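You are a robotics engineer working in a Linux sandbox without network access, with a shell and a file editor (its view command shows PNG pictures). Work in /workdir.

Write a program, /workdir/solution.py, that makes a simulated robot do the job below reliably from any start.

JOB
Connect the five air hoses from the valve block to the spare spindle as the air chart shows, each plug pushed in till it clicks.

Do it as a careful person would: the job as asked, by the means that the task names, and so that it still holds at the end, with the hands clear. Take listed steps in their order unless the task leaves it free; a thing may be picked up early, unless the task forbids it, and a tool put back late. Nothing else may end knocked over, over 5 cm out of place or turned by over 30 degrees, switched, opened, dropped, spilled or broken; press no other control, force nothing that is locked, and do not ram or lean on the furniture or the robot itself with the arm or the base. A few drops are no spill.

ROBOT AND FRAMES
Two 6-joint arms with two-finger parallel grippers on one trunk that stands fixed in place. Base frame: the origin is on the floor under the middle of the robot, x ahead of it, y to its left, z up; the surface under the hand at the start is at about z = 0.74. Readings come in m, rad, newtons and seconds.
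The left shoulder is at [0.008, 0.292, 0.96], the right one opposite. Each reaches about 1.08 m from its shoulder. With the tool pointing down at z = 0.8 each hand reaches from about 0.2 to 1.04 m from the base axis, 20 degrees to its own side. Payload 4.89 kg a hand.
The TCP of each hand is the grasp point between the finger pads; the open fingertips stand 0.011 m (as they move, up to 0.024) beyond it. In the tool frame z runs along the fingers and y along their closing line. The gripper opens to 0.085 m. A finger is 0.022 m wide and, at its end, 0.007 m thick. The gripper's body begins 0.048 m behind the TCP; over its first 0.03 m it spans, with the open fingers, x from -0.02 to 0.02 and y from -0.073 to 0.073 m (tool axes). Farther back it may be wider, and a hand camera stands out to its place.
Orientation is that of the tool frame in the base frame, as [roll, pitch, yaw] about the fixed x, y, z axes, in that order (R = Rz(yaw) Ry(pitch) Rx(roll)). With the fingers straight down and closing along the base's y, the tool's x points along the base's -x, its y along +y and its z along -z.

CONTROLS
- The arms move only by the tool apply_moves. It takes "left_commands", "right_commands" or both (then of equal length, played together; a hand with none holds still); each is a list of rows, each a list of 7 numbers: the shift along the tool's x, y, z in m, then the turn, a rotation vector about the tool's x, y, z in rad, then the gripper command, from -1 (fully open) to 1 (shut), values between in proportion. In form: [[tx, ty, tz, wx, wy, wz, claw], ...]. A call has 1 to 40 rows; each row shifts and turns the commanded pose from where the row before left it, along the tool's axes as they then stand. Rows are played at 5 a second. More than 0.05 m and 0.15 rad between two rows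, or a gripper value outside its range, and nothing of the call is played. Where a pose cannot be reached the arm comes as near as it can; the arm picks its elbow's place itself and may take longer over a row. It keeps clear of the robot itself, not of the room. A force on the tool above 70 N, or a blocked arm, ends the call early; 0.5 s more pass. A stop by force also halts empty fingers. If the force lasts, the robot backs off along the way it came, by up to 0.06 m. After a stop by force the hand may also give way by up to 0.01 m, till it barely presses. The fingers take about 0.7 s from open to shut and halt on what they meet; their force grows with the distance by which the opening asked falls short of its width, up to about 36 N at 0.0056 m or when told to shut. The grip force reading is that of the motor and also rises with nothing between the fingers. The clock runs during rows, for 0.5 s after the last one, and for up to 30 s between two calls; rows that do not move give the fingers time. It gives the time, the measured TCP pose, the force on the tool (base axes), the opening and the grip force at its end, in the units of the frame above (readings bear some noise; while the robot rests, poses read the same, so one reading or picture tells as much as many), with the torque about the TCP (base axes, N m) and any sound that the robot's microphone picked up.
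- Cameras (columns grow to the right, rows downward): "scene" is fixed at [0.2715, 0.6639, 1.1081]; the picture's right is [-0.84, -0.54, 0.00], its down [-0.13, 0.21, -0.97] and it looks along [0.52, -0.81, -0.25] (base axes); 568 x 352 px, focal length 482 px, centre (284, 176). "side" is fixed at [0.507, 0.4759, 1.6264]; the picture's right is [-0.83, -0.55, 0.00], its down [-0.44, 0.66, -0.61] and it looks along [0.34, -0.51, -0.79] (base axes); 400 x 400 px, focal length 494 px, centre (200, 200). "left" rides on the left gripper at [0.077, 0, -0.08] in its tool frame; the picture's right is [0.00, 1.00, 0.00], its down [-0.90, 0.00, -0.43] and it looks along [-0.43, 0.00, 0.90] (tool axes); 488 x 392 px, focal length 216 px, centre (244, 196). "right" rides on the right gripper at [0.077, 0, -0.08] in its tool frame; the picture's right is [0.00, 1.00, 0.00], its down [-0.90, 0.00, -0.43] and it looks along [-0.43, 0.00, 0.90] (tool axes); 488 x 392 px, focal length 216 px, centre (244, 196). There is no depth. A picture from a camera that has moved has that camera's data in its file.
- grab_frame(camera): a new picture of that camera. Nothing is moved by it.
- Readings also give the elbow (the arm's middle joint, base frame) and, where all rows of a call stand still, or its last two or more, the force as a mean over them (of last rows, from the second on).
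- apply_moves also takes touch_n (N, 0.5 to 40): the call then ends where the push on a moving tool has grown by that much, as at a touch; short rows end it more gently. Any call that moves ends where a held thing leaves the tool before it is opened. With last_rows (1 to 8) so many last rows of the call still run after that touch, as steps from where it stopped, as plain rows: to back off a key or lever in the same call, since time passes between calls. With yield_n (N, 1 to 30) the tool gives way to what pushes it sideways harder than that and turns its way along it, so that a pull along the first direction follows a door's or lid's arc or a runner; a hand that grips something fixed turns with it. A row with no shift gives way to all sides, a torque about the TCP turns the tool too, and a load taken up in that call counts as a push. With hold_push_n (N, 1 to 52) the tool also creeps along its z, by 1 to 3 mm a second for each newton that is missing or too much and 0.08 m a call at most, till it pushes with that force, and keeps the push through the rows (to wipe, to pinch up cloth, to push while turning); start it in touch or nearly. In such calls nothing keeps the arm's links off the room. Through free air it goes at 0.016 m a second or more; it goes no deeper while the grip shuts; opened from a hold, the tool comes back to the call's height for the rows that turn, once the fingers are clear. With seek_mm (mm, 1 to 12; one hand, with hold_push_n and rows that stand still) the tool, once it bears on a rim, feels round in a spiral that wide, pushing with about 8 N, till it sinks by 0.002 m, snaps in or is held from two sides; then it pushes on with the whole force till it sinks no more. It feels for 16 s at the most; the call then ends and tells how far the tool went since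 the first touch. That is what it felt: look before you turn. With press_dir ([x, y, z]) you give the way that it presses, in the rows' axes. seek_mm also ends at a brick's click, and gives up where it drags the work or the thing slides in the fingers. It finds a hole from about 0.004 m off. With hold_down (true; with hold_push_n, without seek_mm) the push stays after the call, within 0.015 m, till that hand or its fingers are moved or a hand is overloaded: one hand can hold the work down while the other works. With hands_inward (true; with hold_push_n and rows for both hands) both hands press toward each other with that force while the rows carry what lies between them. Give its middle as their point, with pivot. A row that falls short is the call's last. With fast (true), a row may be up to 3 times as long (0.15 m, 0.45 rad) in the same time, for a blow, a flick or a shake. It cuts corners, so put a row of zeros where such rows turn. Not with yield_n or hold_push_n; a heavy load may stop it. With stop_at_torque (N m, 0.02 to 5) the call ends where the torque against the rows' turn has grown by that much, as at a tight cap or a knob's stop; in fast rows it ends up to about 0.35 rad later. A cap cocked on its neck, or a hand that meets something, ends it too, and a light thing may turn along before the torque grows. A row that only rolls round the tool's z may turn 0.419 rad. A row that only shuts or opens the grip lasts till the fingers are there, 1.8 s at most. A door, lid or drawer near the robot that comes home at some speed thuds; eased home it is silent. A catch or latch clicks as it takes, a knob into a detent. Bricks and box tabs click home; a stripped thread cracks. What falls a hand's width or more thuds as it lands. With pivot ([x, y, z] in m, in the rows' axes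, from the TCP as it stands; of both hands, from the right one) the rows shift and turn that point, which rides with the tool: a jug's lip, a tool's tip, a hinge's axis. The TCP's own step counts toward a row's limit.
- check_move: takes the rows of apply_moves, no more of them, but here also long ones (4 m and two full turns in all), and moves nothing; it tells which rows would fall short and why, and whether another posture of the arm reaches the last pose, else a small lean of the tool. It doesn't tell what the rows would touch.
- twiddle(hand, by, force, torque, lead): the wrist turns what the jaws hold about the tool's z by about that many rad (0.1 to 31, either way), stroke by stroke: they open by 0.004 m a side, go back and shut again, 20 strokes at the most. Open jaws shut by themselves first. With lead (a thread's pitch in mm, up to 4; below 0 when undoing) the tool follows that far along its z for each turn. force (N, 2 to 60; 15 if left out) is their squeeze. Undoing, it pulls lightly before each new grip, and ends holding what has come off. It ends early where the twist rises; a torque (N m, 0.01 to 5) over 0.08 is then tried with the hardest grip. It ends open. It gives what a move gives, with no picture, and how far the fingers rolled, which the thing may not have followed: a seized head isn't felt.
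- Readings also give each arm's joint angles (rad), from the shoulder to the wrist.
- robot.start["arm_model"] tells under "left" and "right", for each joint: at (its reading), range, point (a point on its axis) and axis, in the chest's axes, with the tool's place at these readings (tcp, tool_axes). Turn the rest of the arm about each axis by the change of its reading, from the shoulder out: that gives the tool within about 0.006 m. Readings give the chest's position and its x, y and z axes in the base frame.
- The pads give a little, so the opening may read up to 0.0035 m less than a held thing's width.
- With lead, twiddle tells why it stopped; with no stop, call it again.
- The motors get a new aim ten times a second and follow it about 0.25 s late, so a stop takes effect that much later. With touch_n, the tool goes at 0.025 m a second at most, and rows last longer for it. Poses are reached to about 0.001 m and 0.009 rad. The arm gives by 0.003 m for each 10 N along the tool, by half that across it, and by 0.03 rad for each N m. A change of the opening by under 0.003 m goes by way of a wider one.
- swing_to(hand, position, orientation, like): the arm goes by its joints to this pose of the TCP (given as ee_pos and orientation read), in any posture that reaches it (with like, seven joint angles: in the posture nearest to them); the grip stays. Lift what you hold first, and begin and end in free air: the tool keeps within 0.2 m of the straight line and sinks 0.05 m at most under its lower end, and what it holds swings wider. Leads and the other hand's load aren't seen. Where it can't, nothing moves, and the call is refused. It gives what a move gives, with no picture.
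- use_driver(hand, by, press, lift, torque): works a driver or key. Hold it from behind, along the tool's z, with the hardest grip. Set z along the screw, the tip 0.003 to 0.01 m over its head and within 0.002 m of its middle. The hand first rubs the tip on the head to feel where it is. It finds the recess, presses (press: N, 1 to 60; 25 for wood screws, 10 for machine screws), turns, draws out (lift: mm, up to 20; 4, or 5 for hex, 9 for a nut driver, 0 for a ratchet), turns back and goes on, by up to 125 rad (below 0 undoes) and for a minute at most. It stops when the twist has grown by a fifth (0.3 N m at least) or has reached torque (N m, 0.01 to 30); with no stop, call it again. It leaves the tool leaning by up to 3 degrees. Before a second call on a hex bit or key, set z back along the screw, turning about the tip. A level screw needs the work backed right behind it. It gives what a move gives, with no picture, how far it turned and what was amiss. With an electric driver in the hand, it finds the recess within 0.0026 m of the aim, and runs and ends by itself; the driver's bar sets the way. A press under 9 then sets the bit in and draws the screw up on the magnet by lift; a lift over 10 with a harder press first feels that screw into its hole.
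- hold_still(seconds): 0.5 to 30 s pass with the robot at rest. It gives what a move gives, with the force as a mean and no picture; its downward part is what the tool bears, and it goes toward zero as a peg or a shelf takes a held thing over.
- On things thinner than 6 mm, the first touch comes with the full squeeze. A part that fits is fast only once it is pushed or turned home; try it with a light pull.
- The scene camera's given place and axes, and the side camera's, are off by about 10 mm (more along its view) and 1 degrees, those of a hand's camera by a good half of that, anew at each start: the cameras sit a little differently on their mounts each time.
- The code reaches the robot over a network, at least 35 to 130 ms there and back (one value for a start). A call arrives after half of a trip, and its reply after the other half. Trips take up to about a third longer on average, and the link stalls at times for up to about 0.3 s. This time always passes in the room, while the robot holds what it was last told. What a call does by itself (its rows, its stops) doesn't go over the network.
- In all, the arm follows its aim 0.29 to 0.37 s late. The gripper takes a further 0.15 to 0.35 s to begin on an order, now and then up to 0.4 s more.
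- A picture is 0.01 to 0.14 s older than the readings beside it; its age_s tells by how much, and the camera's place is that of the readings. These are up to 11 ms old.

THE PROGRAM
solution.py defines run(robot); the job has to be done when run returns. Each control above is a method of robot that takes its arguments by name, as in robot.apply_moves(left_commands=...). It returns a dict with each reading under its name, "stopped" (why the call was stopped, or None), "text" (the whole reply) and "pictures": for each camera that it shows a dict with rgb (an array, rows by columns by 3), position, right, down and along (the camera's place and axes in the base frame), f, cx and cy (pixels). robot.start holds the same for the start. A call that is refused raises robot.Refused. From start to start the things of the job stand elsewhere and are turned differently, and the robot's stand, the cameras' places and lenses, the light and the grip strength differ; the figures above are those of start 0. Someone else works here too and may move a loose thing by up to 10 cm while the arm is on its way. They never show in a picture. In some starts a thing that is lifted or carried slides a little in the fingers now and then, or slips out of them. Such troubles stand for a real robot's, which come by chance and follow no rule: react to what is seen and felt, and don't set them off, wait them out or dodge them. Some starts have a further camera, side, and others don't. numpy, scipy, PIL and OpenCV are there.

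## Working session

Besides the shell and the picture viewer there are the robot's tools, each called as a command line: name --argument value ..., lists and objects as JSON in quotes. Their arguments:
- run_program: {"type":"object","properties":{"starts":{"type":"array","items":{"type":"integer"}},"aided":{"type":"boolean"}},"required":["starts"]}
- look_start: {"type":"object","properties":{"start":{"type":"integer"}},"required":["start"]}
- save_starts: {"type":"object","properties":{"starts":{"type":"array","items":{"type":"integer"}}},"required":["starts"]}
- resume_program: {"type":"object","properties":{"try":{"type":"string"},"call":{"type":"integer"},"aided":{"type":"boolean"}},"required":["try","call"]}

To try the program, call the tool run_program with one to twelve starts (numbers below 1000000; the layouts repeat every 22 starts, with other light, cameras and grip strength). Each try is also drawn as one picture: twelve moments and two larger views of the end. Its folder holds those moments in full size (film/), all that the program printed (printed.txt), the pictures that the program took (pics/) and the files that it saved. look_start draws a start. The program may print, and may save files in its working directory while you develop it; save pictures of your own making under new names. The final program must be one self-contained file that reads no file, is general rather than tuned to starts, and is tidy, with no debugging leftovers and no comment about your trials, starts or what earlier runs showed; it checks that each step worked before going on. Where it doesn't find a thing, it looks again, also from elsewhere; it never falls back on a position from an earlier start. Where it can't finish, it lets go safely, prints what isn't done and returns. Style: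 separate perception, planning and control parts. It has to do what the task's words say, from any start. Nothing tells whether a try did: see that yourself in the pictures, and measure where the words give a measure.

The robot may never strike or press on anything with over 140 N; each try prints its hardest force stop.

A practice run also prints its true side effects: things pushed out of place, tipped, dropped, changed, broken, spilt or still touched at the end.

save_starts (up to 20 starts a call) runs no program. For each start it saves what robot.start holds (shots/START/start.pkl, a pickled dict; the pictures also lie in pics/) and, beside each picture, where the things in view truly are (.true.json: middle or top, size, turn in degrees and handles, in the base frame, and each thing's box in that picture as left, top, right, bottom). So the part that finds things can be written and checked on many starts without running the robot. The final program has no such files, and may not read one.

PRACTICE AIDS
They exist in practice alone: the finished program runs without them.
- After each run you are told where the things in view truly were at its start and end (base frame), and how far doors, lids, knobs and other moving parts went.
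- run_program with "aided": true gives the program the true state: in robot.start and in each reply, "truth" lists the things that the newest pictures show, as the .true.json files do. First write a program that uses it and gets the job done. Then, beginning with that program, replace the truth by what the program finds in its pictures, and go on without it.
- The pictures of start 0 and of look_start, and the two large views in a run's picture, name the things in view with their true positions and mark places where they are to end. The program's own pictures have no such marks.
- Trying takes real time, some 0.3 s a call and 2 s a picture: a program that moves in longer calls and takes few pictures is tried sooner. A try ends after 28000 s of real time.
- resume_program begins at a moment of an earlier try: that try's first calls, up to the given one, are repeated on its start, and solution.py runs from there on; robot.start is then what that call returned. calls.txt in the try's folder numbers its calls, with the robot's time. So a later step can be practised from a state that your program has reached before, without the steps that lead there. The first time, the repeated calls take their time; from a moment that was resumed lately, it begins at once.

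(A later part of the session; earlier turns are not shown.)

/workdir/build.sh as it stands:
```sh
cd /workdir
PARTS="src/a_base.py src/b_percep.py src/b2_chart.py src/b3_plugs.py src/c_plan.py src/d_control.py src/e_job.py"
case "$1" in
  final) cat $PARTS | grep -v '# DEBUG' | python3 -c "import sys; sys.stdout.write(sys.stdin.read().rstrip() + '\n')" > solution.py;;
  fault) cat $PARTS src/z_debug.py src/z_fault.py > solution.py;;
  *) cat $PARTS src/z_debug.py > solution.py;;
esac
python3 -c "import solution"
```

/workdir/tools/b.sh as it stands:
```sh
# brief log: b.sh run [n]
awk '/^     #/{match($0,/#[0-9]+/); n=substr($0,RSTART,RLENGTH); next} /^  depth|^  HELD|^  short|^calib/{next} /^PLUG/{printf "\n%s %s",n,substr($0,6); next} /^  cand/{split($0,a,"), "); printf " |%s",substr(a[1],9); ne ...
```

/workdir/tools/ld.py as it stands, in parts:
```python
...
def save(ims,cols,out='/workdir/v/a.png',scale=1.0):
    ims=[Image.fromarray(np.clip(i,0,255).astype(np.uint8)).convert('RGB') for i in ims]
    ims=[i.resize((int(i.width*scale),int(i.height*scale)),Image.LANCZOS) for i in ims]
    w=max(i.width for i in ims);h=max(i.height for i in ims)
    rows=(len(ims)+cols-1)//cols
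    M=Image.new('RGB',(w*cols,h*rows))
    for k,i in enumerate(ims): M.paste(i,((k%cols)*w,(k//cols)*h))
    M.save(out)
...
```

View /workdir/runs/022_start3318/film.png

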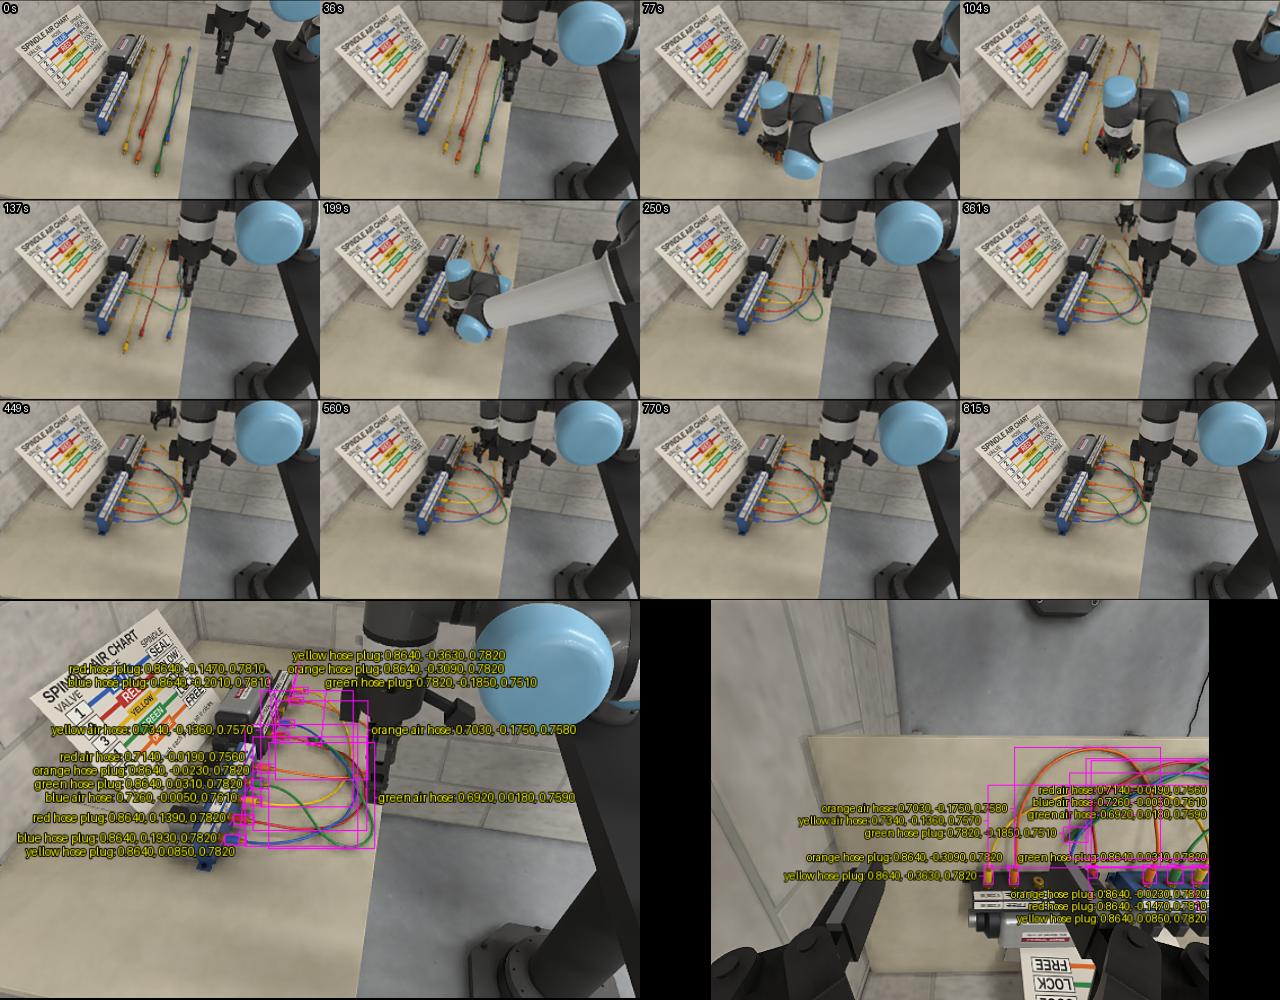

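```bash
cd /workdir; ls runs/022_start3318/pics/*.png | xargs -n1 basename | tr '\n' ' ' | cut -c1-2600; cat > tools/sheet.py <<'EOF'
import sys, glob
from PIL import Image, ImageDraw
run, cols, scale = sys.argv[1], int(sys.argv[2]), float(sys.argv[3])
ims = []
for k in sys.argv[4:]:
    f = glob.glob(f'/workdir/runs/{run}/pics/{int(k):03d}_*.png')[0]
    im = Image.open(f).convert('RGB').rotate(180); im = im.resize((int(im.width*scale), int(im.height*scale)), Image.LANCZOS)
    ImageDraw.Draw(im).text((4, 4), f.split('/')[-1], fill=(255, 0, 255)); ims.append(im)
w, h = ims[0].size
S = Image.new('RGB', (w*cols, h*((len(ims)+cols-1)//cols)))
for i, im in enumerate(ims): S.paste(im, (w*(i % cols), h*(i//cols)))
S.save('/workdir/v/a.png')
EOF
python3 tools/sheet.py 022_start3318 3 1.0 138 156 174 176 178 180 188 190 192
```

```text
000_left.png 000_right.png 000_scene.png 000_side.png 002_left.png 003_right.png 006_left.png 007_right.png 009_left.png 010_right.png 012_left.png 014_right.png 016_left.png 017_right.png 019_left.png 020_right.png 024_right.png 027_right.png 029_right.png 032_right.png 046_left.png 049_left.png 058_left.png 065_right.png 068_left.png 070_left.png 079_left.png 086_right.png 090_right.png 092_right.png 106_left.png 108_left.png 117_left.png 124_right.png 126_left.png 128_left.png 136_left.png 143_right.png 145_left.png 148_left.png 156_left.png 162_right.png 166_right.png 168_right.png 176_right.png 183_right.png 185_right.png 188_right.png 195_right.png 203_right.png 205_right.png 207_right.png 209_right.png 212_right.png 218_right.png 220_right.png 222_right.png 225_right.png 231_right.png 233_right.png 235_right.png 243_right.png 251_right.png 253_right.png 255_right.png 257_right.png 264_right.png 266_right.png 268_right.png 276_right.png 279_right.png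 289_right.png 292_right.png 299_right.png 307_right.png 309_right.png 311_right.png 313_right.png 315_right.png 317_right.png 319_right.png 321_right.png 323_right.png 325_right.png 328_right.png 330_right.png 332_right.png 334_right.png 336_right.png 338_right.png 344_right.png 347_right.png 349_right.png 351_right.png 353_right.png 355_right.png 357_right.png 359_right.png 361_right.png 363_right.png 365_right.png 367_right.png 370_right.png 372_right.png 374_right.png 377_left.png 378_right.png 381_right.png 383_right.png 385_right.png 387_right.png 389_right.png 392_right.png 394_right.png 396_right.png 398_right.png 400_right.png 402_right.png 404_right.png 406_right.png 408_right.png 410_right.png 413_right.png 415_right.png 417_right.png 419_right.png 421_right.png 423_right.png 425_right.png 427_right.png 429_right.png 431_right.png 433_right.png 435_right.png 438_right.png 440_right.png 442_right.png 444_right.png 446_right.png 448_right.png 450_right.png 452_right.png 454_right.png 456_right.png 458_right.png 460_right.png 464_left.png 465_right.png 468_right.png 470_right.png 472_right.png 474_right.png 476_right.png 478_right.png 480_right.png 482_right.png 484_right.png 486_right.png 488_right.png 491_right.png 493_right.png 495_right.png 497_right.png 499_right.png 501_right.png 503_right.png 505_right.png 507_right.png 509_right.png 511_right.png 513_right.png 515_right.png 518_right.png 520_right.png 522_right.png 524_right.png 526_right.png 528_right.png 530_right.png 532_right.png 534_right.png 536_right.png 538_right.png 540_right.png 542_right.png 544_right.png 546_right.png 550_lefTraceback (most recent call last):
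  File "/workdir/tools/sheet.py", line 6, in <module>
    f = glob.glob(f'/workdir/runs/{run}/pics/{int(k):03d}_*.png')[0]
        ~~~~~~~~~~~~~~~~~~~~~~~~~~~~~~~~~~~~~~~~~~~~~~~~~~~~~~~~~^^^
IndexError: list index out of range
```

```bash
cd /workdir; python3 tools/sheet.py 022_start3318 3 1.0 27 29 65 86 90 124 143 166 205
```

```text
(no output)
```

View /workdir/v/a.png

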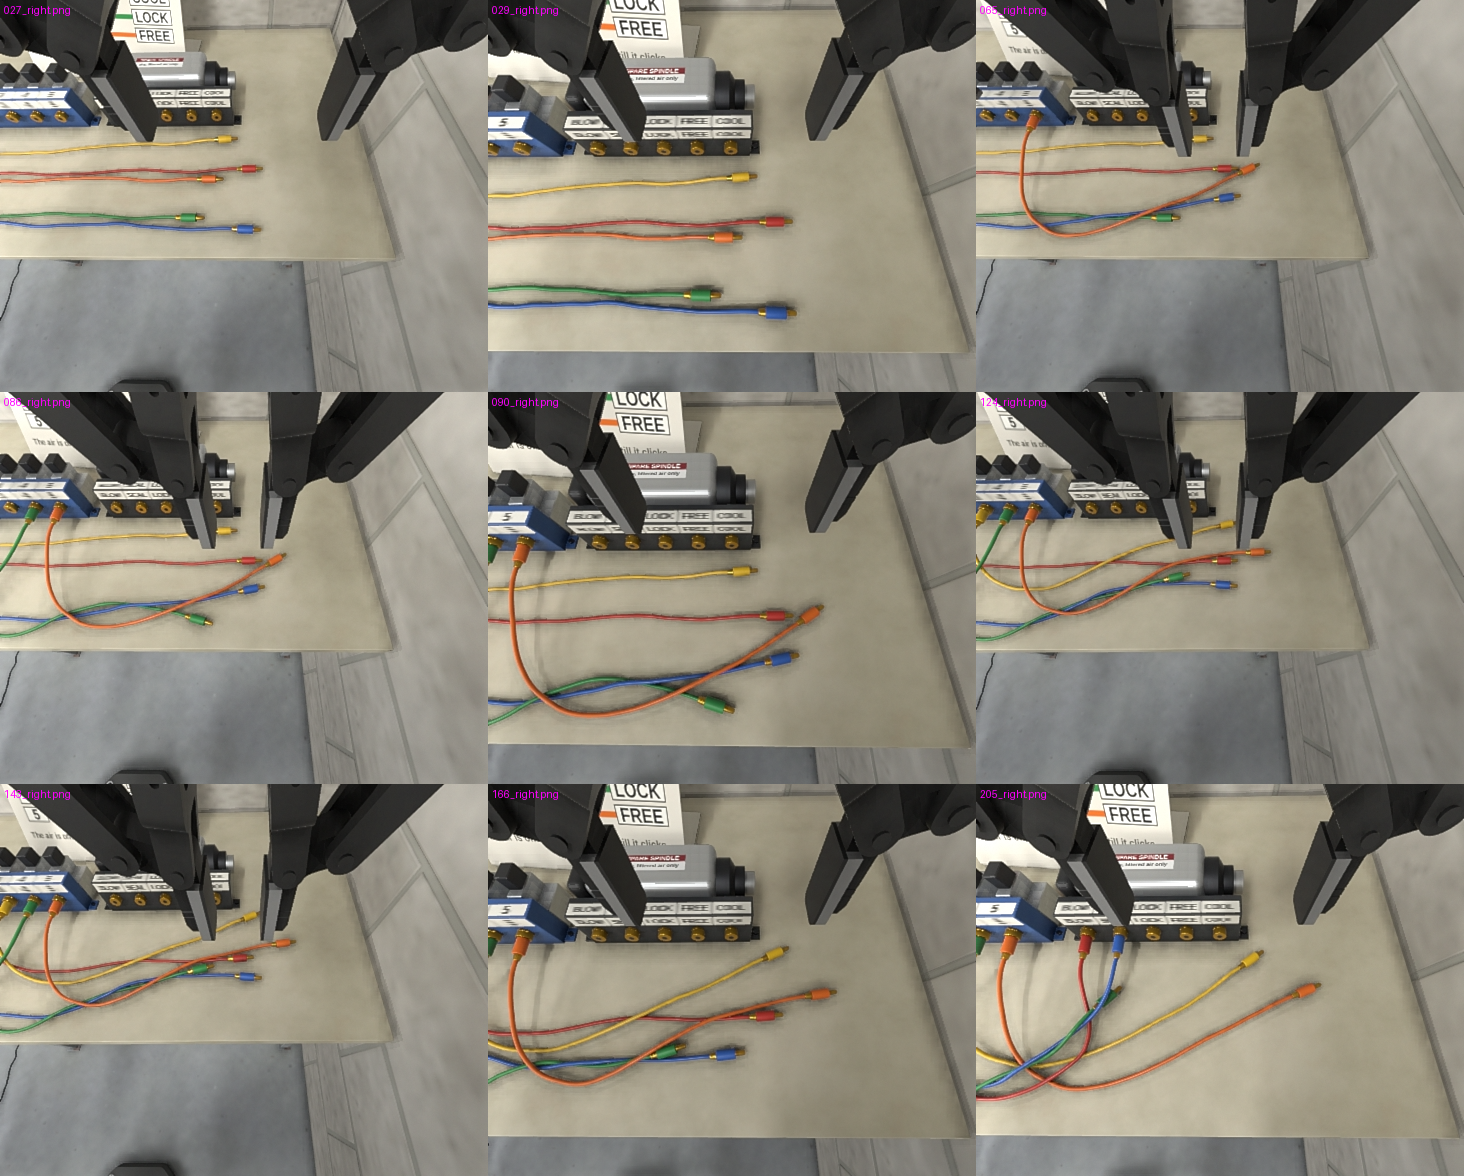

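```bash
cd /workdir; python3 - <<'EOF'
from PIL import Image, ImageDraw
import glob
run='022_start3318'
S=Image.new('RGB',(1464,1176))
for i,k in enumerate((209,222,235,257,268,279,313,338,400)):
    f=glob.glob(f'runs/{run}/pics/{k:03d}_*.png')[0]
    im=Image.open(f).convert('RGB').rotate(180)
    ImageDraw.Draw(im).text((4,4),f.split('/')[-1],fill=(255,0,255))
    S.paste(im,(488*(i%3),392*(i//3)))
S.save('v/a.png')
EOF
cat runs/022_start3318/pics/209_right.json; cat tools/ld.py
```

```text
{"position": [0.603, -0.4119, 1.0426], "right": [0.0022, 1.0, 0.004], "down": [0.9414, -0.0035, 0.3374], "along": [0.3375, 0.0031, -0.9414], "f": 216.4, "cx": 244.0, "cy": 196.0, "age_s": 0.028}import sys; sys.path.insert(0,'/workdir')
import pickle,time,numpy as np,cv2
from PIL import Image
import importlib.util
def build(parts):
    import types
    m=types.ModuleType('sol'); sys.modules['sol']=m
    src=''.join(open('/workdir/src/'+p).read() for p in parts)
    open('/tmp/sol_dev.py','w').write(src)
    exec(compile(src,'/tmp/sol_dev.py','exec'),m.__dict__)
    return m
ALL=['a_base.py','b_percep.py','b2_chart.py','b3_plugs.py','c_plan.py','d_control.py','e_job.py']
def views_of(S,path):
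    L=pickle.load(open(path+'/log.pkl','rb'))
    class R: start=L['start']
    a=S.Arms(R); V={}; T={}
    for i,(n,k,rep) in enumerate(L['calls'],1):
        if n=='grab_frame':
            h=k['camera']; V[i]=S.View(rep['pictures'][h]['rgb'],a.pose(h),a.cameras[h]); V[i].hand=h; T[i]=rep.get('truth')
        elif 'left_ee_pos' in rep: a.state=rep
    return a,V,T,L
def save(ims,cols,out='/workdir/v/a.png',scale=1.0):
    ims=[Image.fromarray(np.clip(i,0,255).astype(np.uint8)).convert('RGB') for i in ims]
    ims=[i.resize((int(i.width*scale),int(i.height*scale)),Image.LANCZOS) for i in ims]
    w=max(i.width for i in ims);h=max(i.height for i in ims)
    rows=(len(ims)+cols-1)//cols
    M=Image.new('RGB',(w*cols,h*rows))
    for k,i in enumerate(ims): M.paste(i,((k%cols)*w,(k//cols)*h))
    M.save(out)
def survey(S,s):
    P=pickle.load(open('/workdir/tools/prep.pkl','rb'))[s]
    a,V,T,L=views_of(S,f'/workdir/runs/008_start{s}')
    for h in a.cameras: a.cameras[h].error=P['err'][h]; a.cameras[h].table_colour=P['tc'][h]
    B={k:S.Block(S.Pose(*P[k])) for k in ('valve','spindle')}
    return a,V,T,B
SV=(0,1,2,4,5,6,7,8,9,10,11)
```

View /workdir/v/a.png

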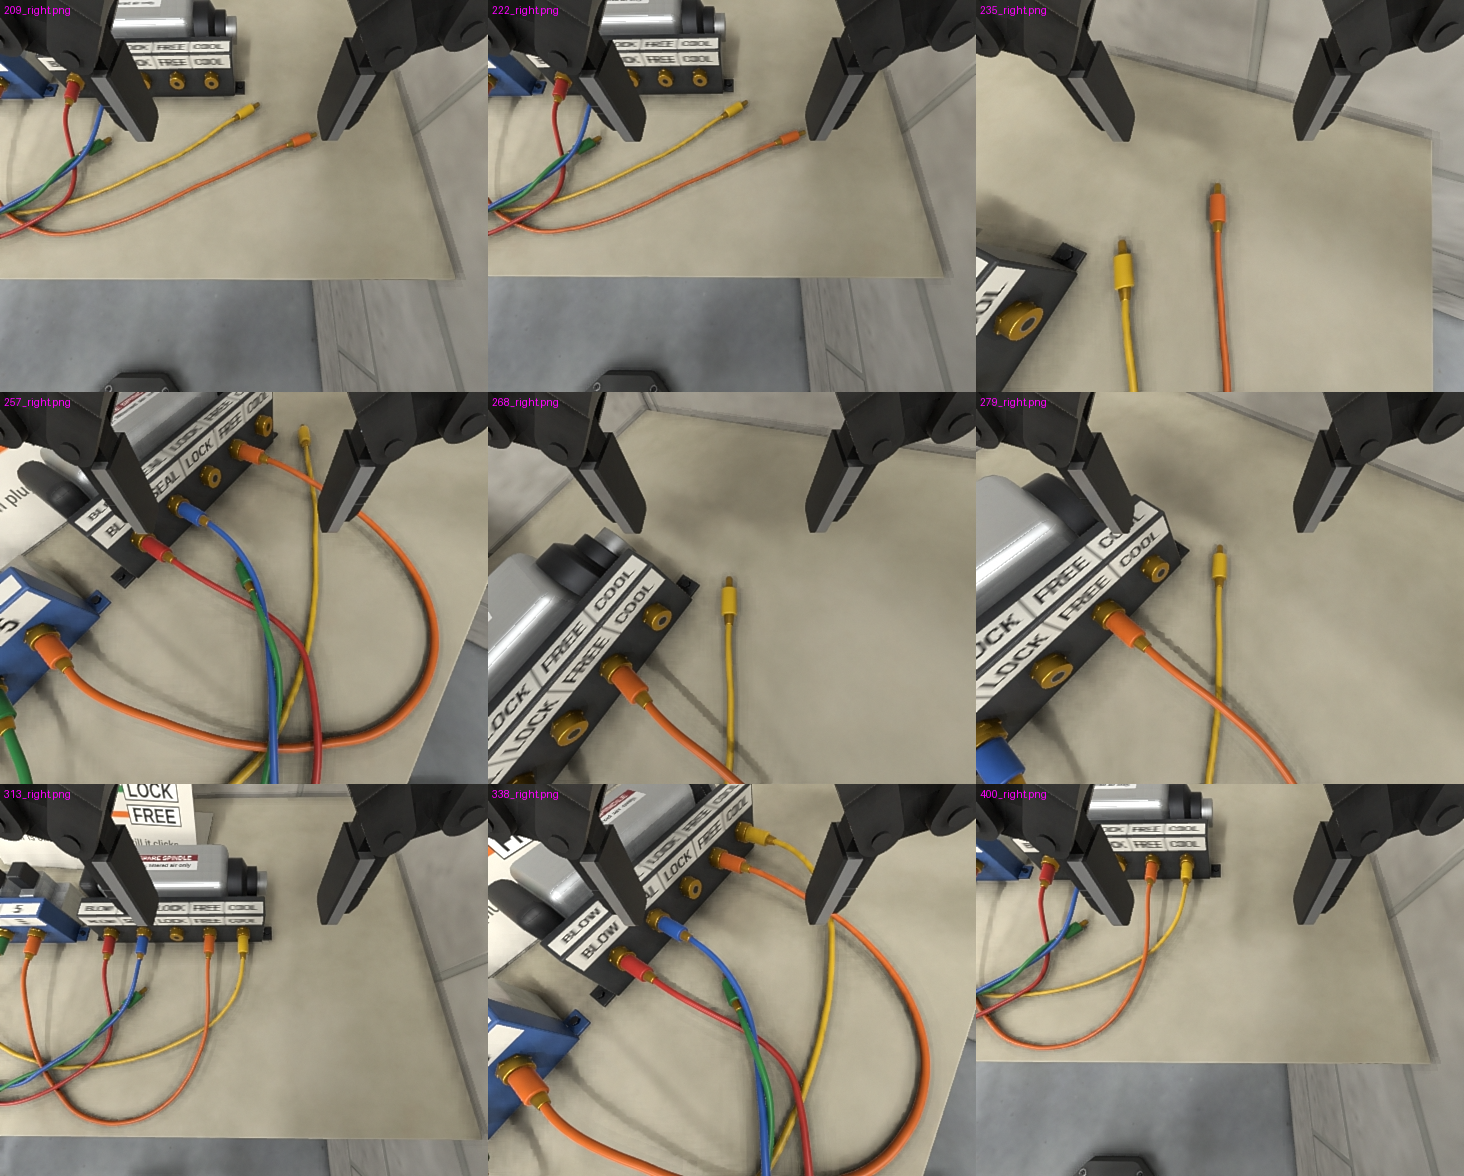

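```bash
cd /workdir; sh build.sh
```

```text
(no output)
```

run_program --starts '[3318,18,40,106,128,150]' --aided true

```text
start 3318: the program ran to its end; ended at 541 s after 273 calls; force stops 0; side effects: none; picture: runs/023_start3318/film.png
truly, at the start (base frame, m): green air hose middle [0.667, 0.01, 0.744]; green hose plug middle [0.671, 0.344, 0.748], turned 0.0 degrees; green hose plug middle [0.661, -0.323, 0.748], turned 178.0 degrees; blue air hose middle [0.649, -0.107, 0.744]; blue hose plug middle [0.66, 0.215, 0.748], turned 177.0 degrees; blue hose plug middle [0.639, -0.428, 0.748], turned -1.0 degrees; orange air hose middle [0.746, -0.021, 0.744]; orange hose plug middle [0.746, 0.313, 0.748], turned 1.0 degrees; orange hose plug middle [0.744, -0.354, 0.748], turned 179.0 degrees; red air hose middle [0.763, -0.113, 0.744]; red hose plug middle [0.761, 0.208, 0.748], turned 180.0 degrees; red hose plug middle [0.768, -0.435, 0.748], turned 2.0 degrees; yellow air hose middle [0.824, -0.049, 0.744]; yellow hose plug middle [0.8, 0.284, 0.748], turned 5.0 degrees; yellow hose plug middle [0.846, -0.382, 0.748], turned -177.0 degrees
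truly, at the end (base frame, m): green air hose middle [0.71, -0.074, 0.762]; green hose plug middle [0.864, 0.031, 0.782], turned -89.0 degrees; green hose plug middle [0.864, -0.255, 0.782], turned -90.0 degrees; blue air hose middle [0.732, -0.026, 0.763]; blue hose plug middle [0.864, 0.193, 0.782], turned -87.0 degrees; blue hose plug middle [0.864, -0.201, 0.782], turned -87.0 degrees; orange air hose middle [0.702, -0.162, 0.76]; orange hose plug middle [0.864, -0.023, 0.782], turned -89.0 degrees; orange hose plug middle [0.864, -0.309, 0.782], turned -91.0 degrees; red air hose middle [0.712, -0.01, 0.756]; red hose plug middle [0.864, 0.139, 0.782], turned 85.0 degrees; red hose plug middle [0.864, -0.147, 0.782], turned -92.0 degrees; yellow air hose middle [0.737, -0.136, 0.757]; yellow hose plug middle [0.864, 0.085, 0.782], turned -87.0 degrees; yellow hose plug middle [0.864, -0.363, 0.782], turned -92.0 degrees
END t 540.6 calls 273 cpu 76

start 18: the program ran to its end; ended at 529 s after 266 calls; force stops 0; side effects: none; picture: runs/023_start18/film.png
truly, at the start (base frame, m): green air hose middle [0.667, 0.01, 0.744]; green hose plug middle [0.671, 0.344, 0.748], turned 0.0 degrees; green hose plug middle [0.661, -0.323, 0.748], turned 178.0 degrees; blue air hose middle [0.649, -0.107, 0.744]; blue hose plug middle [0.66, 0.215, 0.748], turned 177.0 degrees; blue hose plug middle [0.639, -0.428, 0.748], turned -1.0 degrees; orange air hose middle [0.746, -0.021, 0.744]; orange hose plug middle [0.746, 0.313, 0.748], turned 1.0 degrees; orange hose plug middle [0.744, -0.354, 0.748], turned 179.0 degrees; red air hose middle [0.763, -0.113, 0.744]; red hose plug middle [0.761, 0.208, 0.748], turned 180.0 degrees;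 red hose plug middle [0.768, -0.435, 0.748], turned 2.0 degrees; yellow air hose middle [0.824, -0.049, 0.744]; yellow hose plug middle [0.8, 0.284, 0.748], turned 5.0 degrees; yellow hose plug middle [0.846, -0.382, 0.748], turned -177.0 degrees
truly, at the end (base frame, m): green air hose middle [0.714, -0.07, 0.762]; green hose plug middle [0.864, 0.031, 0.782], turned -89.0 degrees; green hose plug middle [0.864, -0.255, 0.782], turned -95.0 degrees; blue air hose middle [0.729, -0.019, 0.761]; blue hose plug middle [0.864, 0.193, 0.782], turned -88.0 degrees; blue hose plug middle [0.864, -0.201, 0.782], turned -90.0 degrees; orange air hose middle [0.702, -0.164, 0.761]; orange hose plug middle [0.864, -0.023, 0.782], turned -88.0 degrees; orange hose plug middle [0.865, -0.309, 0.782], turned -90.0 degrees; red air hose middle [0.71, -0.005, 0.756]; red hose plug middle [0.864, 0.139, 0.782], turned 66.0 degrees; red hose plug middle [0.864, -0.147, 0.781], turned -100.0 degrees; yellow air hose middle [0.737, -0.14, 0.757]; yellow hose plug middle [0.864, 0.085, 0.782], turned -85.0 degrees; yellow hose plug middle [0.864, -0.363, 0.782], turned -92.0 degrees
Trying again: the green plug has slid in the fingers.
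END t 529.3 calls 266 cpu 68

start 40: the program ran to its end; ended at 528 s after 258 calls; force stops 0; side effects: none; picture: runs/023_start40/film.png
truly, at the start (base frame, m): green air hose middle [0.667, 0.01, 0.744]; green hose plug middle [0.671, 0.344, 0.748], turned 0.0 degrees; green hose plug middle [0.661, -0.323, 0.748], turned 178.0 degrees; blue air hose middle [0.649, -0.107, 0.744]; blue hose plug middle [0.66, 0.215, 0.748], turned 177.0 degrees; blue hose plug middle [0.639, -0.428, 0.748], turned -1.0 degrees; orange air hose middle [0.746, -0.021, 0.744]; orange hose plug middle [0.746, 0.313, 0.748], turned 1.0 degrees; orange hose plug middle [0.744, -0.354, 0.748], turned 179.0 degrees; red air hose middle [0.763, -0.113, 0.744]; red hose plug middle [0.761, 0.208, 0.748], turned 180.0 degrees; red hose plug middle [0.768, -0.435, 0.748], turned 2.0 degrees; yellow air hose middle [0.824, -0.049, 0.744]; yellow hose plug middle [0.8, 0.284, 0.748], turned 5.0 degrees; yellow hose plug middle [0.846, -0.382, 0.748], turned -177.0 degrees
truly, at the end (base frame, m): green air hose middle [0.71, -0.074, 0.762]; green hose plug middle [0.864, 0.031, 0.782], turned -90.0 degrees; green hose plug middle [0.864, -0.255, 0.782], turned -92.0 degrees; blue air hose middle [0.731, -0.023, 0.763]; blue hose plug middle [0.864, 0.193, 0.782], turned -88.0 degrees; blue hose plug middle [0.864, -0.201, 0.782], turned -88.0 degrees; orange air hose middle [0.702, -0.162, 0.76]; orange hose plug middle [0.864, -0.023, 0.782], turned -89.0 degrees; orange hose plug middle [0.864, -0.309, 0.782], turned -91.0 degrees; red air hose middle [0.71, -0.003, 0.756]; red hose plug middle [0.864, 0.139, 0.782], turned 87.0 degrees; red hose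 plug middle [0.864, -0.147, 0.782], turned -94.0 degrees; yellow air hose middle [0.737, -0.143, 0.757]; yellow hose plug middle [0.864, 0.085, 0.782], turned -87.0 degrees; yellow hose plug middle [0.864, -0.363, 0.782], turned -91.0 degrees
Trying again: the green plug has slid in the fingers.
END t 528.2 calls 258 cpu 70

start 106: the program ran to its end; ended at 964 s after 523 calls; force stops 0; side effects: none; picture: runs/023_start106/film.png
truly, at the start (base frame, m): green air hose middle [0.667, 0.01, 0.744]; green hose plug middle [0.671, 0.344, 0.748], turned 0.0 degrees; green hose plug middle [0.661, -0.323, 0.748], turned 178.0 degrees; blue air hose middle [0.649, -0.107, 0.744]; blue hose plug middle [0.66, 0.215, 0.748], turned 177.0 degrees; blue hose plug middle [0.639, -0.428, 0.748], turned -1.0 degrees; orange air hose middle [0.746, -0.021, 0.744]; orange hose plug middle [0.746, 0.313, 0.748], turned 1.0 degrees; orange hose plug middle [0.744, -0.354, 0.748], turned 179.0 degrees; red air hose middle [0.763, -0.113, 0.744]; red hose plug middle [0.761, 0.208, 0.748], turned 180.0 degrees; red hose plug middle [0.768, -0.435, 0.748], turned 2.0 degrees; yellow air hose middle [0.824, -0.049, 0.744]; yellow hose plug middle [0.8, 0.284, 0.748], turned 5.0 degrees; yellow hose plug middle [0.846, -0.382, 0.748], turned -177.0 degrees
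truly, at the end (base frame, m): green air hose middle [0.709, -0.075, 0.765]; green hose plug middle [0.864, 0.031, 0.782], turned -90.0 degrees; green hose plug middle [0.864, -0.255, 0.782], turned -90.0 degrees; blue air hose middle [0.763, -0.049, 0.769]; blue hose plug middle [0.864, 0.192, 0.782], turned -86.0 degrees; blue hose plug middle [0.865, -0.199, 0.748], turned -62.0 degrees; orange air hose middle [0.703, -0.174, 0.757]; orange hose plug middle [0.864, -0.023, 0.782], turned -89.0 degrees; orange hose plug middle [0.864, -0.309, 0.782], turned -91.0 degrees; red air hose middle [0.712, -0.011, 0.758]; red hose plug middle [0.864, 0.139, 0.782], turned -70.0 degrees; red hose plug middle [0.864, -0.147, 0.782], turned -91.0 degrees; yellow air hose middle [0.734, -0.138, 0.757]; yellow hose plug middle [0.864, 0.085, 0.782], turned -87.0 degrees; yellow hose plug middle [0.864, -0.363, 0.782], turned -91.0 degrees
Trying again: the green plug has slid in the fingers.
Trying again: the fingers came down on something.
Not done: the blue hose is not connected to the spindle.
END t 964.4 calls 523 cpu 88

start 128: the program ran to its end; ended at 442 s after 228 calls; force stops 0; side effects: none; picture: runs/023_start128/film.png
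truly, at the start (base frame, m): green air hose middle [0.667, 0.01, 0.744]; green hose plug middle [0.671, 0.344, 0.748], turned 0.0 degrees; green hose plug middle [0.661, -0.323, 0.748], turned 178.0 degrees; blue air hose middle [0.649, -0.107, 0.744]; blue hose plug middle [0.66, 0.215, 0.748], turned 177.0 degrees; blue hose plug middle [0.639, -0.428, 0.748], turned -1.0 degrees; orange air hose middle [0.746, -0.021, 0.744]; orange hose plug middle [0.746, 0.313, 0.748], turned 1.0 degrees; orange hose plug middle [0.744, -0.354, 0.748], turned 179.0 degrees; red air hose middle [0.763, -0.113, 0.744]; red hose plug middle [0.761, 0.208, 0.748], turned 180.0 degrees; red hose plug middle [0.768, -0.435, 0.748], turned 2.0 degrees; yellow air hose middle [0.824, -0.049, 0.744]; yellow hose plug middle [0.8, 0.284, 0.748], turned 5.0 degrees; yellow hose plug middle [0.846, -0.382, 0.748], turned -177.0 degrees
truly, at the end (base frame, m): green air hose middle [0.709, -0.074, 0.761]; green hose plug middle [0.864, 0.031, 0.782], turned -89.0 degrees; green hose plug middle [0.864, -0.255, 0.782], turned -94.0 degrees; blue air hose middle [0.731, -0.023, 0.762]; blue hose plug middle [0.864, 0.193, 0.782], turned -89.0 degrees; blue hose plug middle [0.864, -0.201, 0.782], turned -90.0 degrees; orange air hose middle [0.769, -0.192, 0.763]; orange hose plug middle [0.864, -0.023, 0.782], turned -90.0 degrees; orange hose plug middle [0.864, -0.309, 0.782], turned -88.0 degrees; red air hose middle [0.711, -0.008, 0.756]; red hose plug middle [0.864, 0.139, 0.782], turned -7.0 degrees; red hose plug middle [0.864, -0.147, 0.782], turned -90.0 degrees; yellow air hose middle [0.737, -0.134, 0.758]; yellow hose plug middle [0.864, 0.085, 0.782], turned -88.0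 degrees; yellow hose plug middle [0.864, -0.363, 0.782], turned -89.0 degrees
END t 441.5 calls 228 cpu 66

start 150: the program ran to its end; ended at 507 s after 252 calls; force stops 0; side effects: none; picture: runs/023_start150/film.png
truly, at the start (base frame, m): green air hose middle [0.667, 0.01, 0.744]; green hose plug middle [0.671, 0.344, 0.748], turned 0.0 degrees; green hose plug middle [0.661, -0.323, 0.748], turned 178.0 degrees; blue air hose middle [0.649, -0.107, 0.744]; blue hose plug middle [0.66, 0.215, 0.748], turned 177.0 degrees; blue hose plug middle [0.639, -0.428, 0.748], turned -1.0 degrees; orange air hose middle [0.746, -0.021, 0.744]; orange hose plug middle [0.746, 0.313, 0.748], turned 1.0 degrees; orange hose plug middle [0.744, -0.354, 0.748], turned 179.0 degrees; red air hose middle [0.763, -0.113, 0.744]; red hose plug middle [0.761, 0.208, 0.748], turned 180.0 degrees; red hose plug middle [0.768, -0.435, 0.748], turned 2.0 degrees; yellow air hose middle [0.824, -0.049, 0.744]; yellow hose plug middle [0.8, 0.284, 0.748], turned 5.0 degrees; yellow hose plug middle [0.846, -0.382, 0.748], turned -177.0 degrees
truly, at the end (base frame, m): green air hose middle [0.713, -0.07, 0.76]; green hose plug middle [0.864, 0.031, 0.782], turned -89.0 degrees; green hose plug middle [0.864, -0.255, 0.782], turned -91.0 degrees; blue air hose middle [0.728, -0.02, 0.761]; blue hose plug middle [0.864, 0.193, 0.782], turned -88.0 degrees; blue hose plug middle [0.864, -0.201, 0.782], turned -92.0 degrees; orange air hose middle [0.702, -0.162, 0.76]; orange hose plug middle [0.864, -0.023, 0.782], turned -89.0 degrees; orange hose plug middle [0.864, -0.309, 0.782], turned -89.0 degrees; red air hose middle [0.723, -0.03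, 0.761]; red hose plug middle [0.864, 0.139, 0.782], turned 28.0 degrees; red hose plug middle [0.864, -0.147, 0.782], turned -85.0 degrees; yellow air hose middle [0.736, -0.138, 0.757]; yellow hose plug middle [0.864, 0.085, 0.782], turned -87.0 degrees; yellow hose plug middle [0.864, -0.363, 0.782], turned -91.0 degrees
Trying again: the fingers shut on nothing.
END t 506.5 calls 252 cpu 68
```

```bash
cd /workdir; for s in 106 3318 150; do echo; echo == $s; sh tools/b.sh 023_start$s | grep -v ' valve ' | sed 's/; edge {[^}]*}//' | cut -c1-235 | head -32; done
```

```text
== 106
 
#23 secure blue |(0.83, [0.639, -0.426], -1.61 c0.85 ; grasp r [ 0.64 -0.423] [ 0. 0. -1.] h -1.61 r 0.008 o 28 cost 0.08 fit None ; resting [ 0.706 -0.432] -1.61
#70 secure green |(0.78, [0.643, -0.343], -1.83)] c0.83 ; grasp r [ 0.645 -0.34 ] [ 0. 0. -1.] h -1.83 r 0.008 o 28 cost 0.08 fit None ; resting [ 0.726 -0.342] -1.53
#135 spindle red 0 |(0.75, [0.759, -0.414], -1.57 c0.79 ; grasp r [ 0.759 -0.411] [ 0. 0. -1.] h -1.57 r 0.008 o 28 cost 0.08 fit 0 
#154 spindle blue 0 |(0.83, [0.655, -0.299], -1.38 c0.85 ; grasp r [ 0.656 -0.297] [ 0. 0. -1.] h -1.38 r 0.008 o 28 cost 0.0 fit 0 
#172 spindle green 0 |(0.42, [0.788, -0.183], -0.79)] |(0.53, [0.875, 0.06], 1.54 |(0.59, [0.789, -0.182], -0.93 c0.68 ; grasp r [ 0.788 -0.189] [ 0.14 -0.06 -0.99] h -0.44 r 0.008 o 22 cost 0.11 fit 0.15 ;Trying again: the green plug 
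#192 spindle green 1 |(0.59, [0.771, -0.214], -0.59 |(0.71, [0.771, -0.218], -0.56 c0.79 ; grasp r [ 0.768 -0.216] [ 0.13 -0.08 -0.99] h -0.56 r 0.008 o 28 cost 0.08 fit 0.15 ; resting [ 0.791 -0.272] -0.56
#209 spindle green 2 |(0.74, [0.786, -0.257], -0.89)] c0.85 ; grasp r [ 0.785 -0.261] [ 0. 0. -1.] h -0.86 r 0.008 o 28 cost 0.06 fit 0 
#227 spindle orange 0 |(0.84, [0.809, -0.48], -1.05 c0.89 ; grasp r [ 0.808 -0.478] [ 0. 0. -1.] h -1.05 r 0.008 o 28 cost 0.0 fit 0 
#245 spindle yellow 0 |(0.79, [0.851, -0.414], -0.94 c0.87 ; grasp r [ 0.848 -0.412] [ 0.1 0.07 -0.99] h -0.94 r 0.008 o 28 cost 0.03 fit 0 ;Trying again: the fingers came down on something.
#253 spindle yellow 1 |(0.8, [0.851, -0.413], -0.91)] ; grasp r [ 0.826 -0.379] [ 0. 0. -1.] h -0.93 r 0.003 o 18 cost 0.14 fit None ; resting [ 0.771 -0.381] -0.93
#265 spindle yellow 2 |(0.8, [0.799, -0.421], -0.86)] c0.86 ; grasp r [ 0.797 -0.418] [ 0. 0. -1.] h -0.86 r 0.008 o 28 cost 0.0 fit 0 ; gaps {'red': (0.5), 'orange': (1.5), 'yellow': (1.0), 'green': (0.5), 'blue': (6.0)} ; gaps {'red'
#289 spindle blue 0 ; gaps {'blue': (6.0)} ; gaps {'blue': (6.0)}
#299 spindle blue 1 ; gaps {'blue': (5.9)} ; gaps {'blue': (5.9)}
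#308 spindle blue 2 ; gaps {'blue': (6.0)} ; gaps {'blue': (6.0)}
#317 spindle blue 3 ; gaps {'blue': (6.4)} ; gaps {'blue': (6.4)}
#326 spindle blue 4 ; gaps {'blue': (5.5)} ; gaps {'blue': (5.5)}
#335 spindle blue 5 ; gaps {'blue': (6.4)} ; gaps {'blue': (6.4)}
#344 spindle blue 6 ; gaps {'blue': (5.9)} ; gaps {'blue': (5.9)}
#353 spindle blue 7 ; gaps {'blue': (6.5)} ; gaps {'blue': (6.5)}
#362 spindle blue 8 ; gaps {'blue': (6.0)} ; gaps {'blue': (6.0)}
#371 spindle blue 9 ; gaps {'blue': (6.5)} ; gaps {'blue': (6.5)}
#380 spindle blue 10 ; gaps {'blue': (6.0)} ; gaps {'blue': (6.0)}
#389 spindle blue 11 ; gaps {'blue': (5.4)} ; gaps {'blue': (5.4)} ; gaps {'red': (0.4), 'orange': (0.9), 'yellow': (0.4), 'green': (0.4), 'blue': (6.4)} ; gaps {'red': (0.4), 'orange': (0.9), 'yellow': (0.4), 'green': (0.4), 'blue': (
#406 spindle blue 0 ; gaps {'blue': (5.5)} ; gaps {'blue': (5.5)}
#416 spindle blue 1 ; gaps {'blue': (6.0)} ; gaps {'blue': (6.0)}
#425 spindle blue 2 ; gaps {'blue': (5.5)} ; gaps {'blue': (5.5)}
#434 spindle blue 3 ; gaps {'blue': (5.0)} ; gaps {'blue': (5.0)}
#443 spindle blue 4 ; gaps {'blue': (5.9)} ; gaps {'blue': (5.9)}
#452 spindle blue 5 ; gaps {'blue': (5.9)} ; gaps {'blue': (5.9)}
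#461 spindle blue 6 ; gaps {'blue': (6.4)} ; gaps {'blue': (6.4)}
#470 spindle blue 7 ; gaps {'blue': (6.0)} ; gaps {'blue': (6.0)}

== 3318
 
#23 secure blue |(0.83, [0.639, -0.427], -1.61 c0.85 ; grasp r [ 0.64 -0.423] [ 0. 0. -1.] h -1.61 r 0.008 o 28 cost 0.08 fit None ; resting [ 0.706 -0.432] -1.61
#70 secure green |(0.8, [0.641, -0.338], -1.83)] c0.83 ; grasp r [ 0.641 -0.336] [ 0. 0. -1.] h -1.83 r 0.008 o 28 cost 0.08 fit None ; resting [ 0.726 -0.322] -1.83
#135 spindle red 0 |(0.85, [0.776, -0.416], -1.54 c0.88 ; grasp r [ 0.776 -0.413] [ 0. 0. -1.] h -1.54 r 0.008 o 28 cost 0.07 fit 0 
#154 spindle blue 0 |(0.73, [0.675, -0.322], -1.43 c0.79 ; grasp r [ 0.679 -0.352] [ 0. 0. -1.] h -1.43 r 0.0037 o 19 cost 0.12 fit None ; resting [ 0.749 -0.334] -1.43
#166 spindle blue 1 |(0.48, [0.735, -0.31], -1.15 |(0.51, [0.736, -0.313], -1.12 |(0.6, [0.735, -0.311], 1.99 c0.54 ; hidden 0.7319231 0.38501084 ; grasp r [ 0.733 -0.307] [ 0. 0. -1.] h -1.15 r 0.008 o 28 cost 0.16 fit None ; resting 
#182 spindle blue 2 |(0.79, [0.797, -0.215], -0.63 c0.84 ; grasp r [ 0.795 -0.215] [ 0. 0. -1.] h -0.59 r 0.008 o 28 cost 0.0 fit 0 
#200 spindle green 0 |(0.78, [0.748, -0.23], -1.24)] c0.83 ; grasp r [ 0.748 -0.231] [ 0. 0. -1.] h -1.2 r 0.008 o 28 cost 0.05 fit 0 
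#221 spindle orange 0 |(0.73, [0.873, -0.398], -0.49 ; grasp r [ 0.803 -0.363] [ 0. 0. -1.] h -0.44 r 0.003 o 18 cost 0.16 fit None ; resting [ 0.725 -0.36 ] -0.44
#233 spindle orange 1 |(0.85, [0.797, -0.398], -0.45 c0.89 ; grasp r [ 0.793 -0.396] [ 0. 0. -1.] h -0.45 r 0.008 o 28 cost 0.0 fit 0 
#251 spindle yellow 0 |(0.84, [0.86, -0.44], -1.31)] c0.88 ; grasp r [ 0.857 -0.437] [ 0.12 0.03 -0.99] h -1.31 r 0.008 o 28 cost 0.03 fit 0 ; gaps {'red': (-0.5), 'orange': (0.5), 'yellow': (-0.0), 'green': (-0.5), 'blue': (-0.0)} ; g

== 150
 
#23 secure blue |(0.84, [0.639, -0.426], -1.61 c0.85 ; grasp r [ 0.639 -0.423] [ 0. 0. -1.] h -1.61 r 0.008 o 28 cost 0.08 fit None ; resting [ 0.706 -0.432] -1.61
#70 secure green |(0.81, [0.642, -0.337], -1.8 c0.84 ; grasp r [ 0.644 -0.334] [ 0. 0. -1.] h -1.8 r 0.008 o 28 cost 0.08 fit None ; resting [ 0.717 -0.282] -1.8
#135 spindle red 0 |(0.85, [0.764, -0.416], -1.54 c0.88 ; grasp r [ 0.765 -0.413] [ 0. 0. -1.] h -1.54 r 0.008 o 28 cost 0.0 fit 0 
#154 spindle blue 0 |(0.81, [0.732, -0.317], -1.2 c0.84 ; grasp r [ 0.732 -0.315] [ 0. 0. -1.] h -1.2 r 0.008 o 28 cost 0.0 fit 0 
#172 spindle green 0 |(0.75, [0.754, -0.237], -1.2)] c0.84 ; grasp r [ 0.755 -0.236] [ 0. 0. -1.] h -1.2 r 0.008 o 28 cost 0.19 fit 0 
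#190 spindle orange 0 |(0.86, [0.755, -0.471], -0.94 c0.89 ; grasp r [ 0.754 -0.468] [ 0. 0. -1.] h -0.94 r 0.008 o 28 cost 0.0 fit 0 
#208 spindle yellow 0 |(0.81, [0.86, -0.433], -1.08)] c0.87 ; grasp r [ 0.857 -0.429] [ 0.17 -0.08 -0.98] h -1.1 r 0.008 o 22 cost 0.05 fit 0.15 ;Trying again: the fingers shut on nothing.
#218 spindle yellow 1 |(0.81, [0.861, -0.434], -1.08)] c0.89 ; grasp r [ 0.874 -0.461] [ 0.11 0.06 -0.99] h -1.08 r 0.0037 o 19 cost 0.15 fit None ; resting [ 0.808 -0.462] -1.08
#230 spindle yellow 2 |(0.83, [0.795, -0.436], -1.08)] c0.88 ; grasp r [ 0.794 -0.433] [ 0. 0. -1.] h -1.08 r 0.008 o 28 cost 0.0 fit 0 ; gaps {'red': (1.0), 'orange': (2.0), 'yellow': (1.5), 'green': (0.5), 'blue': (1.0)} ; gaps {'red
```

```bash
cd /workdir; sed -n '/PLUG spindle blue 0/,/PLUG spindle green 2/p' runs/023_start106/debug.txt | head -75 | cut -c1-200; grep -n 'grab_frame' runs/023_start106/debug.txt | sed -n '58,95p' | awk '{print $2}' | tr '\n' ' '
```

```text
PLUG spindle blue 0
     #155 t=309.9 r n=5 [0.7573, -0.3703, 1.0005] w 0.0852 F [-0.2, -0.3, 0.0]  
     #156 grab_frame {'camera': 'right'}
  cand [(0.83, [0.655, -0.299], -1.38), (0.42, [0.61, -0.064], 1.83), (0.43, [0.63, -0.131], -1.27), (0.52, [0.654, -0.294], -1.38)]
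     #157 t=315.8 r n=11 [0.6543, -0.3001, 0.8758] w 0.0852 F [0.0, 0.6, 1.0]  
     #158 grab_frame {'camera': 'right'}
  close 0.85 [0.002 0.001 0.   ] 0.0
  grasp r [ 0.656 -0.297] [ 0.  0. -1.] h -1.38 r 0.008 o 28 cost 0.0 fit 0
     #159 t=318.4 r n=5 [0.6553, -0.2967, 0.8203] w 0.0282 F [-0.4, 0.2, -0.8]  
     #160 t=321.8 r n=13 [0.6566, -0.2961, 0.7636] w 0.0282 F [-0.3, -0.3, 1.7] {'touch_n': 4} ["stopped in row 13 (right hand): the force on the tool changed by as much as was asked; the commanded po
  short -0.0004
     #161 t=322.7 r n=1 [0.6557, -0.2968, 0.7648] w 0.0282 F [-0.7, -0.3, 0.4]  
     #162 t=324.0 r n=1 [0.6556, -0.2971, 0.7646] w 0.0156 F [-0.3, -1.0, 0.5]  
     #163 t=325.7 r n=5 [0.6557, -0.2979, 0.8546] w 0.0156 F [-0.2, 0.4, -0.9]  
     #164 t=329.6 r n=16 [0.8314, -0.2011, 0.7992] w 0.0156 F [0.7, 0.5, 0.1]  
     #165 grab_frame {'camera': 'right'}
  HELD [-0.0038  0.      0.0169] -0.4 0.0
     #166 t=330.9 r n=2 [0.8371, -0.2004, 0.7989] w 0.0156 F [-0.7, 1.7, -0.7]  
     #167 t=333.1 r n=10 [0.8547, -0.2009, 0.7984] w 0.0156 F [2.6, 1.3, -1.2] {'touch_n': 6} ["stopped in row 8 (right hand): the force on the tool changed by as much as was asked; the commanded pose
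  depth 0.0114 False [ 0.0114  0.     -0.0003]
     #168 t=335.4 r n=9 [0.8599, -0.2011, 0.7983] w 0.0156 F [0.6, -0.2, -0.2] {'touch_n': 24} ['heard: snap', "stopped in row 9 (right hand): the force on the tool changed by as much as was asked; th
  depth 0.0164 True [ 0.0164 -0.0002 -0.0008]
  depth 0.0164 True [ 0.0164 -0.0002 -0.0008]
  depth 0.0164 True [ 0.0164 -0.0002 -0.0008]
     #169 t=337.5 r n=1 [0.8601, -0.2018, 0.7984] w 0.0251 F [0.8, -0.9, 0.1]  
     #170 t=340.0 r n=9 [0.8222, -0.2018, 0.9005] w 0.0256 F [-0.7, -0.2, -0.3]  
     #171 t=342.5 r n=8 [0.6033, -0.4276, 1.0501] w 0.0855 F [-0.6, 0.2, 0.0]  
     #172 grab_frame {'camera': 'right'}
  edge {'r': [], 'o': [], 'y': [], 'g': [], 'b': []}
PLUG spindle green 0
     #173 t=344.9 r n=5 [0.7603, -0.3723, 0.9987] w 0.0855 F [1.0, -0.1, -0.1]  
     #174 grab_frame {'camera': 'right'}
  cand [(0.42, [0.788, -0.183], -0.79)]
     #175 t=348.0 r n=5 [0.7597, -0.2018, 0.9839] w 0.0855 F [0.8, -0.4, -0.2]  
     #176 grab_frame {'camera': 'right'}
  cand [(0.53, [0.875, 0.06], 1.54), (0.36, [0.701, 0.132], 2.58), (0.45, [0.879, 0.058], -0.05), (0.39, [0.838, 0.064], -0.09)]
     #177 t=351.7 r n=7 [0.6658, -0.4223, 0.9532] w 0.0855 F [0.5, 0.3, 0.2]  
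     #178 grab_frame {'camera': 'right'}
  cand [(0.59, [0.789, -0.182], -0.93), (0.39, [0.741, -0.13], -0.44), (0.39, [0.71, -0.112], 2.51)]
     #179 t=356.5 r n=9 [0.7475, -0.1265, 0.8714] w 0.0855 F [-0.1, 0.1, 0.4]  
     #180 grab_frame {'camera': 'right'}
  close 0.68 [ 0.0103 -0.0022  0.    ] 0.49
  grasp r [ 0.788 -0.189] [ 0.14 -0.06 -0.99] h -0.44 r 0.008 o 22 cost 0.11 fit 0.15
     #181 t=359.4 r n=7 [0.7813, -0.1872, 0.8184] w 0.0225 F [-0.2, 0.0, 0.2]  
     #182 t=362.7 r n=12 [0.7892, -0.1895, 0.7655] w 0.0225 F [-0.7, -0.6, -0.2] {'touch_n': 4} ["stopped in row 12 (right hand): the force on the tool changed by as much as was asked; the commanded p
  short 0.0001
     #183 t=363.6 r n=1 [0.7884, -0.1897, 0.7653] w 0.0225 F [-0.1, 0.5, 0.5]  
     #184 t=365.1 r n=1 [0.7885, -0.1896, 0.7655] w 0.0158 F [0.1, 1.5, 0.5]  
     #185 t=366.7 r n=5 [0.789, -0.1895, 0.847] w 0.0158 F [10.9, 0.6, -16.4]  
     #186 t=369.4 r n=10 [0.8272, -0.2528, 0.8104] w 0.0158 F [-4.4, 5.4, 1.6]  
     #187 grab_frame {'camera': 'right'}
  HELD [-0.0031  0.      0.0185] None 0.15
Trying again: the green plug has slid in the fingers.
     #188 t=371.1 r n=4 [0.8082, -0.2523, 0.81] w 0.0153 F [0.9, 8.4, 1.0] {'touch_n': 12} 
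  resting [ 0.76  -0.213] -0.44
     #189 t=374.4 r n=8 [0.7722, -0.2214, 0.8097] w 0.0155 F [0.4, -0.5, 0.4] {'touch_n': 12} ['heard: pop', "stopped in row 8 (right hand): the force on the tool changed by as much as was asked; the 
     #190 t=376.8 r n=8 [0.7723, -0.2207, 0.7675] w 0.0155 F [-0.2, -0.5, -0.7] {'touch_n': 4} 
     #191 t=378.1 r n=1 [0.7723, -0.2209, 0.7674] w 0.0257 F [-0.3, 0.2, -0.1]  
     #192 t=380.9 r n=11 [0.7251, -0.2197, 0.8992] w 0.0257 F [0.3, 1.0, 0.4]  
PLUG spindle green 1
     #193 t=382.8 r n=6 [0.7591, -0.3737, 1.0042] w 0.0855 F [0.2, -0.1, 0.4]  
     #194 grab_frame {'camera': 'right'}
  cand [(0.59, [0.771, -0.214], -0.59), (0.59, [0.771, -0.213], -0.59)]
     #195 t=386.0 r n=5 [0.7617, -0.2022, 0.9804] w 0.0855 F [-0.5, -0.5, -0.2]  
     #196 grab_frame {'camera': 'right'}
  cand [(0.71, [0.771, -0.218], -0.56), (0.54, [0.875, 0.06], 1.57), (0.71, [0.772, -0.218], -0.56), (0.39, [0.785, 0.075], 2.81)]
     #197 t=390.2 r n=6 [0.7521, -0.2057, 0.8747] w 0.0855 F [0.3, -0.9, 0.1]  
     #198 grab_frame {'camera': 'right'}
  close 0.79 [ 0.0025 -0.0005  0.    ] 0.0
  grasp r [ 0.768 -0.216] [ 0.13 -0.08 -0.99] h -0.56 r 0.008 o 28 cost 0.08 fit 0.15
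     #199 t=392.7 r n=5 [0.7621, -0.2111, 0.819] w 0.0283 F [-0.4, 0.6, -0.6]  
     #200 t=395.9 r n=12 [0.7687, -0.2161, 0.7649] w 0.0283 F [-0.7, 1.0, 1.4] {'touch_n': 4} ["stopped in row 12 (right hand): the force on the tool changed by as much as was asked; the commanded pos
  short -0.0005
     #201 t=396.8 r n=1 [0.7677, -0.2169, 0.7662] w 0.0283 F [-0.1, 0.5, 0.4]  
     #202 t=402.5 r n=1 [0.7677, -0.2169, 0.7665] w 0.0178 F [-0.6, 1.1, 0.1]  
#227 #229 #231 #238 #245 #247 #249 #255 #257 #267 #269 #276 #283 #285 #288 #289 #292 #294 #301 #303 #310 #312 #319 #321 #328 #330 #337 #339 #346 #348 #355 #357 #364 #366 #373 #375 #382 #384 
```

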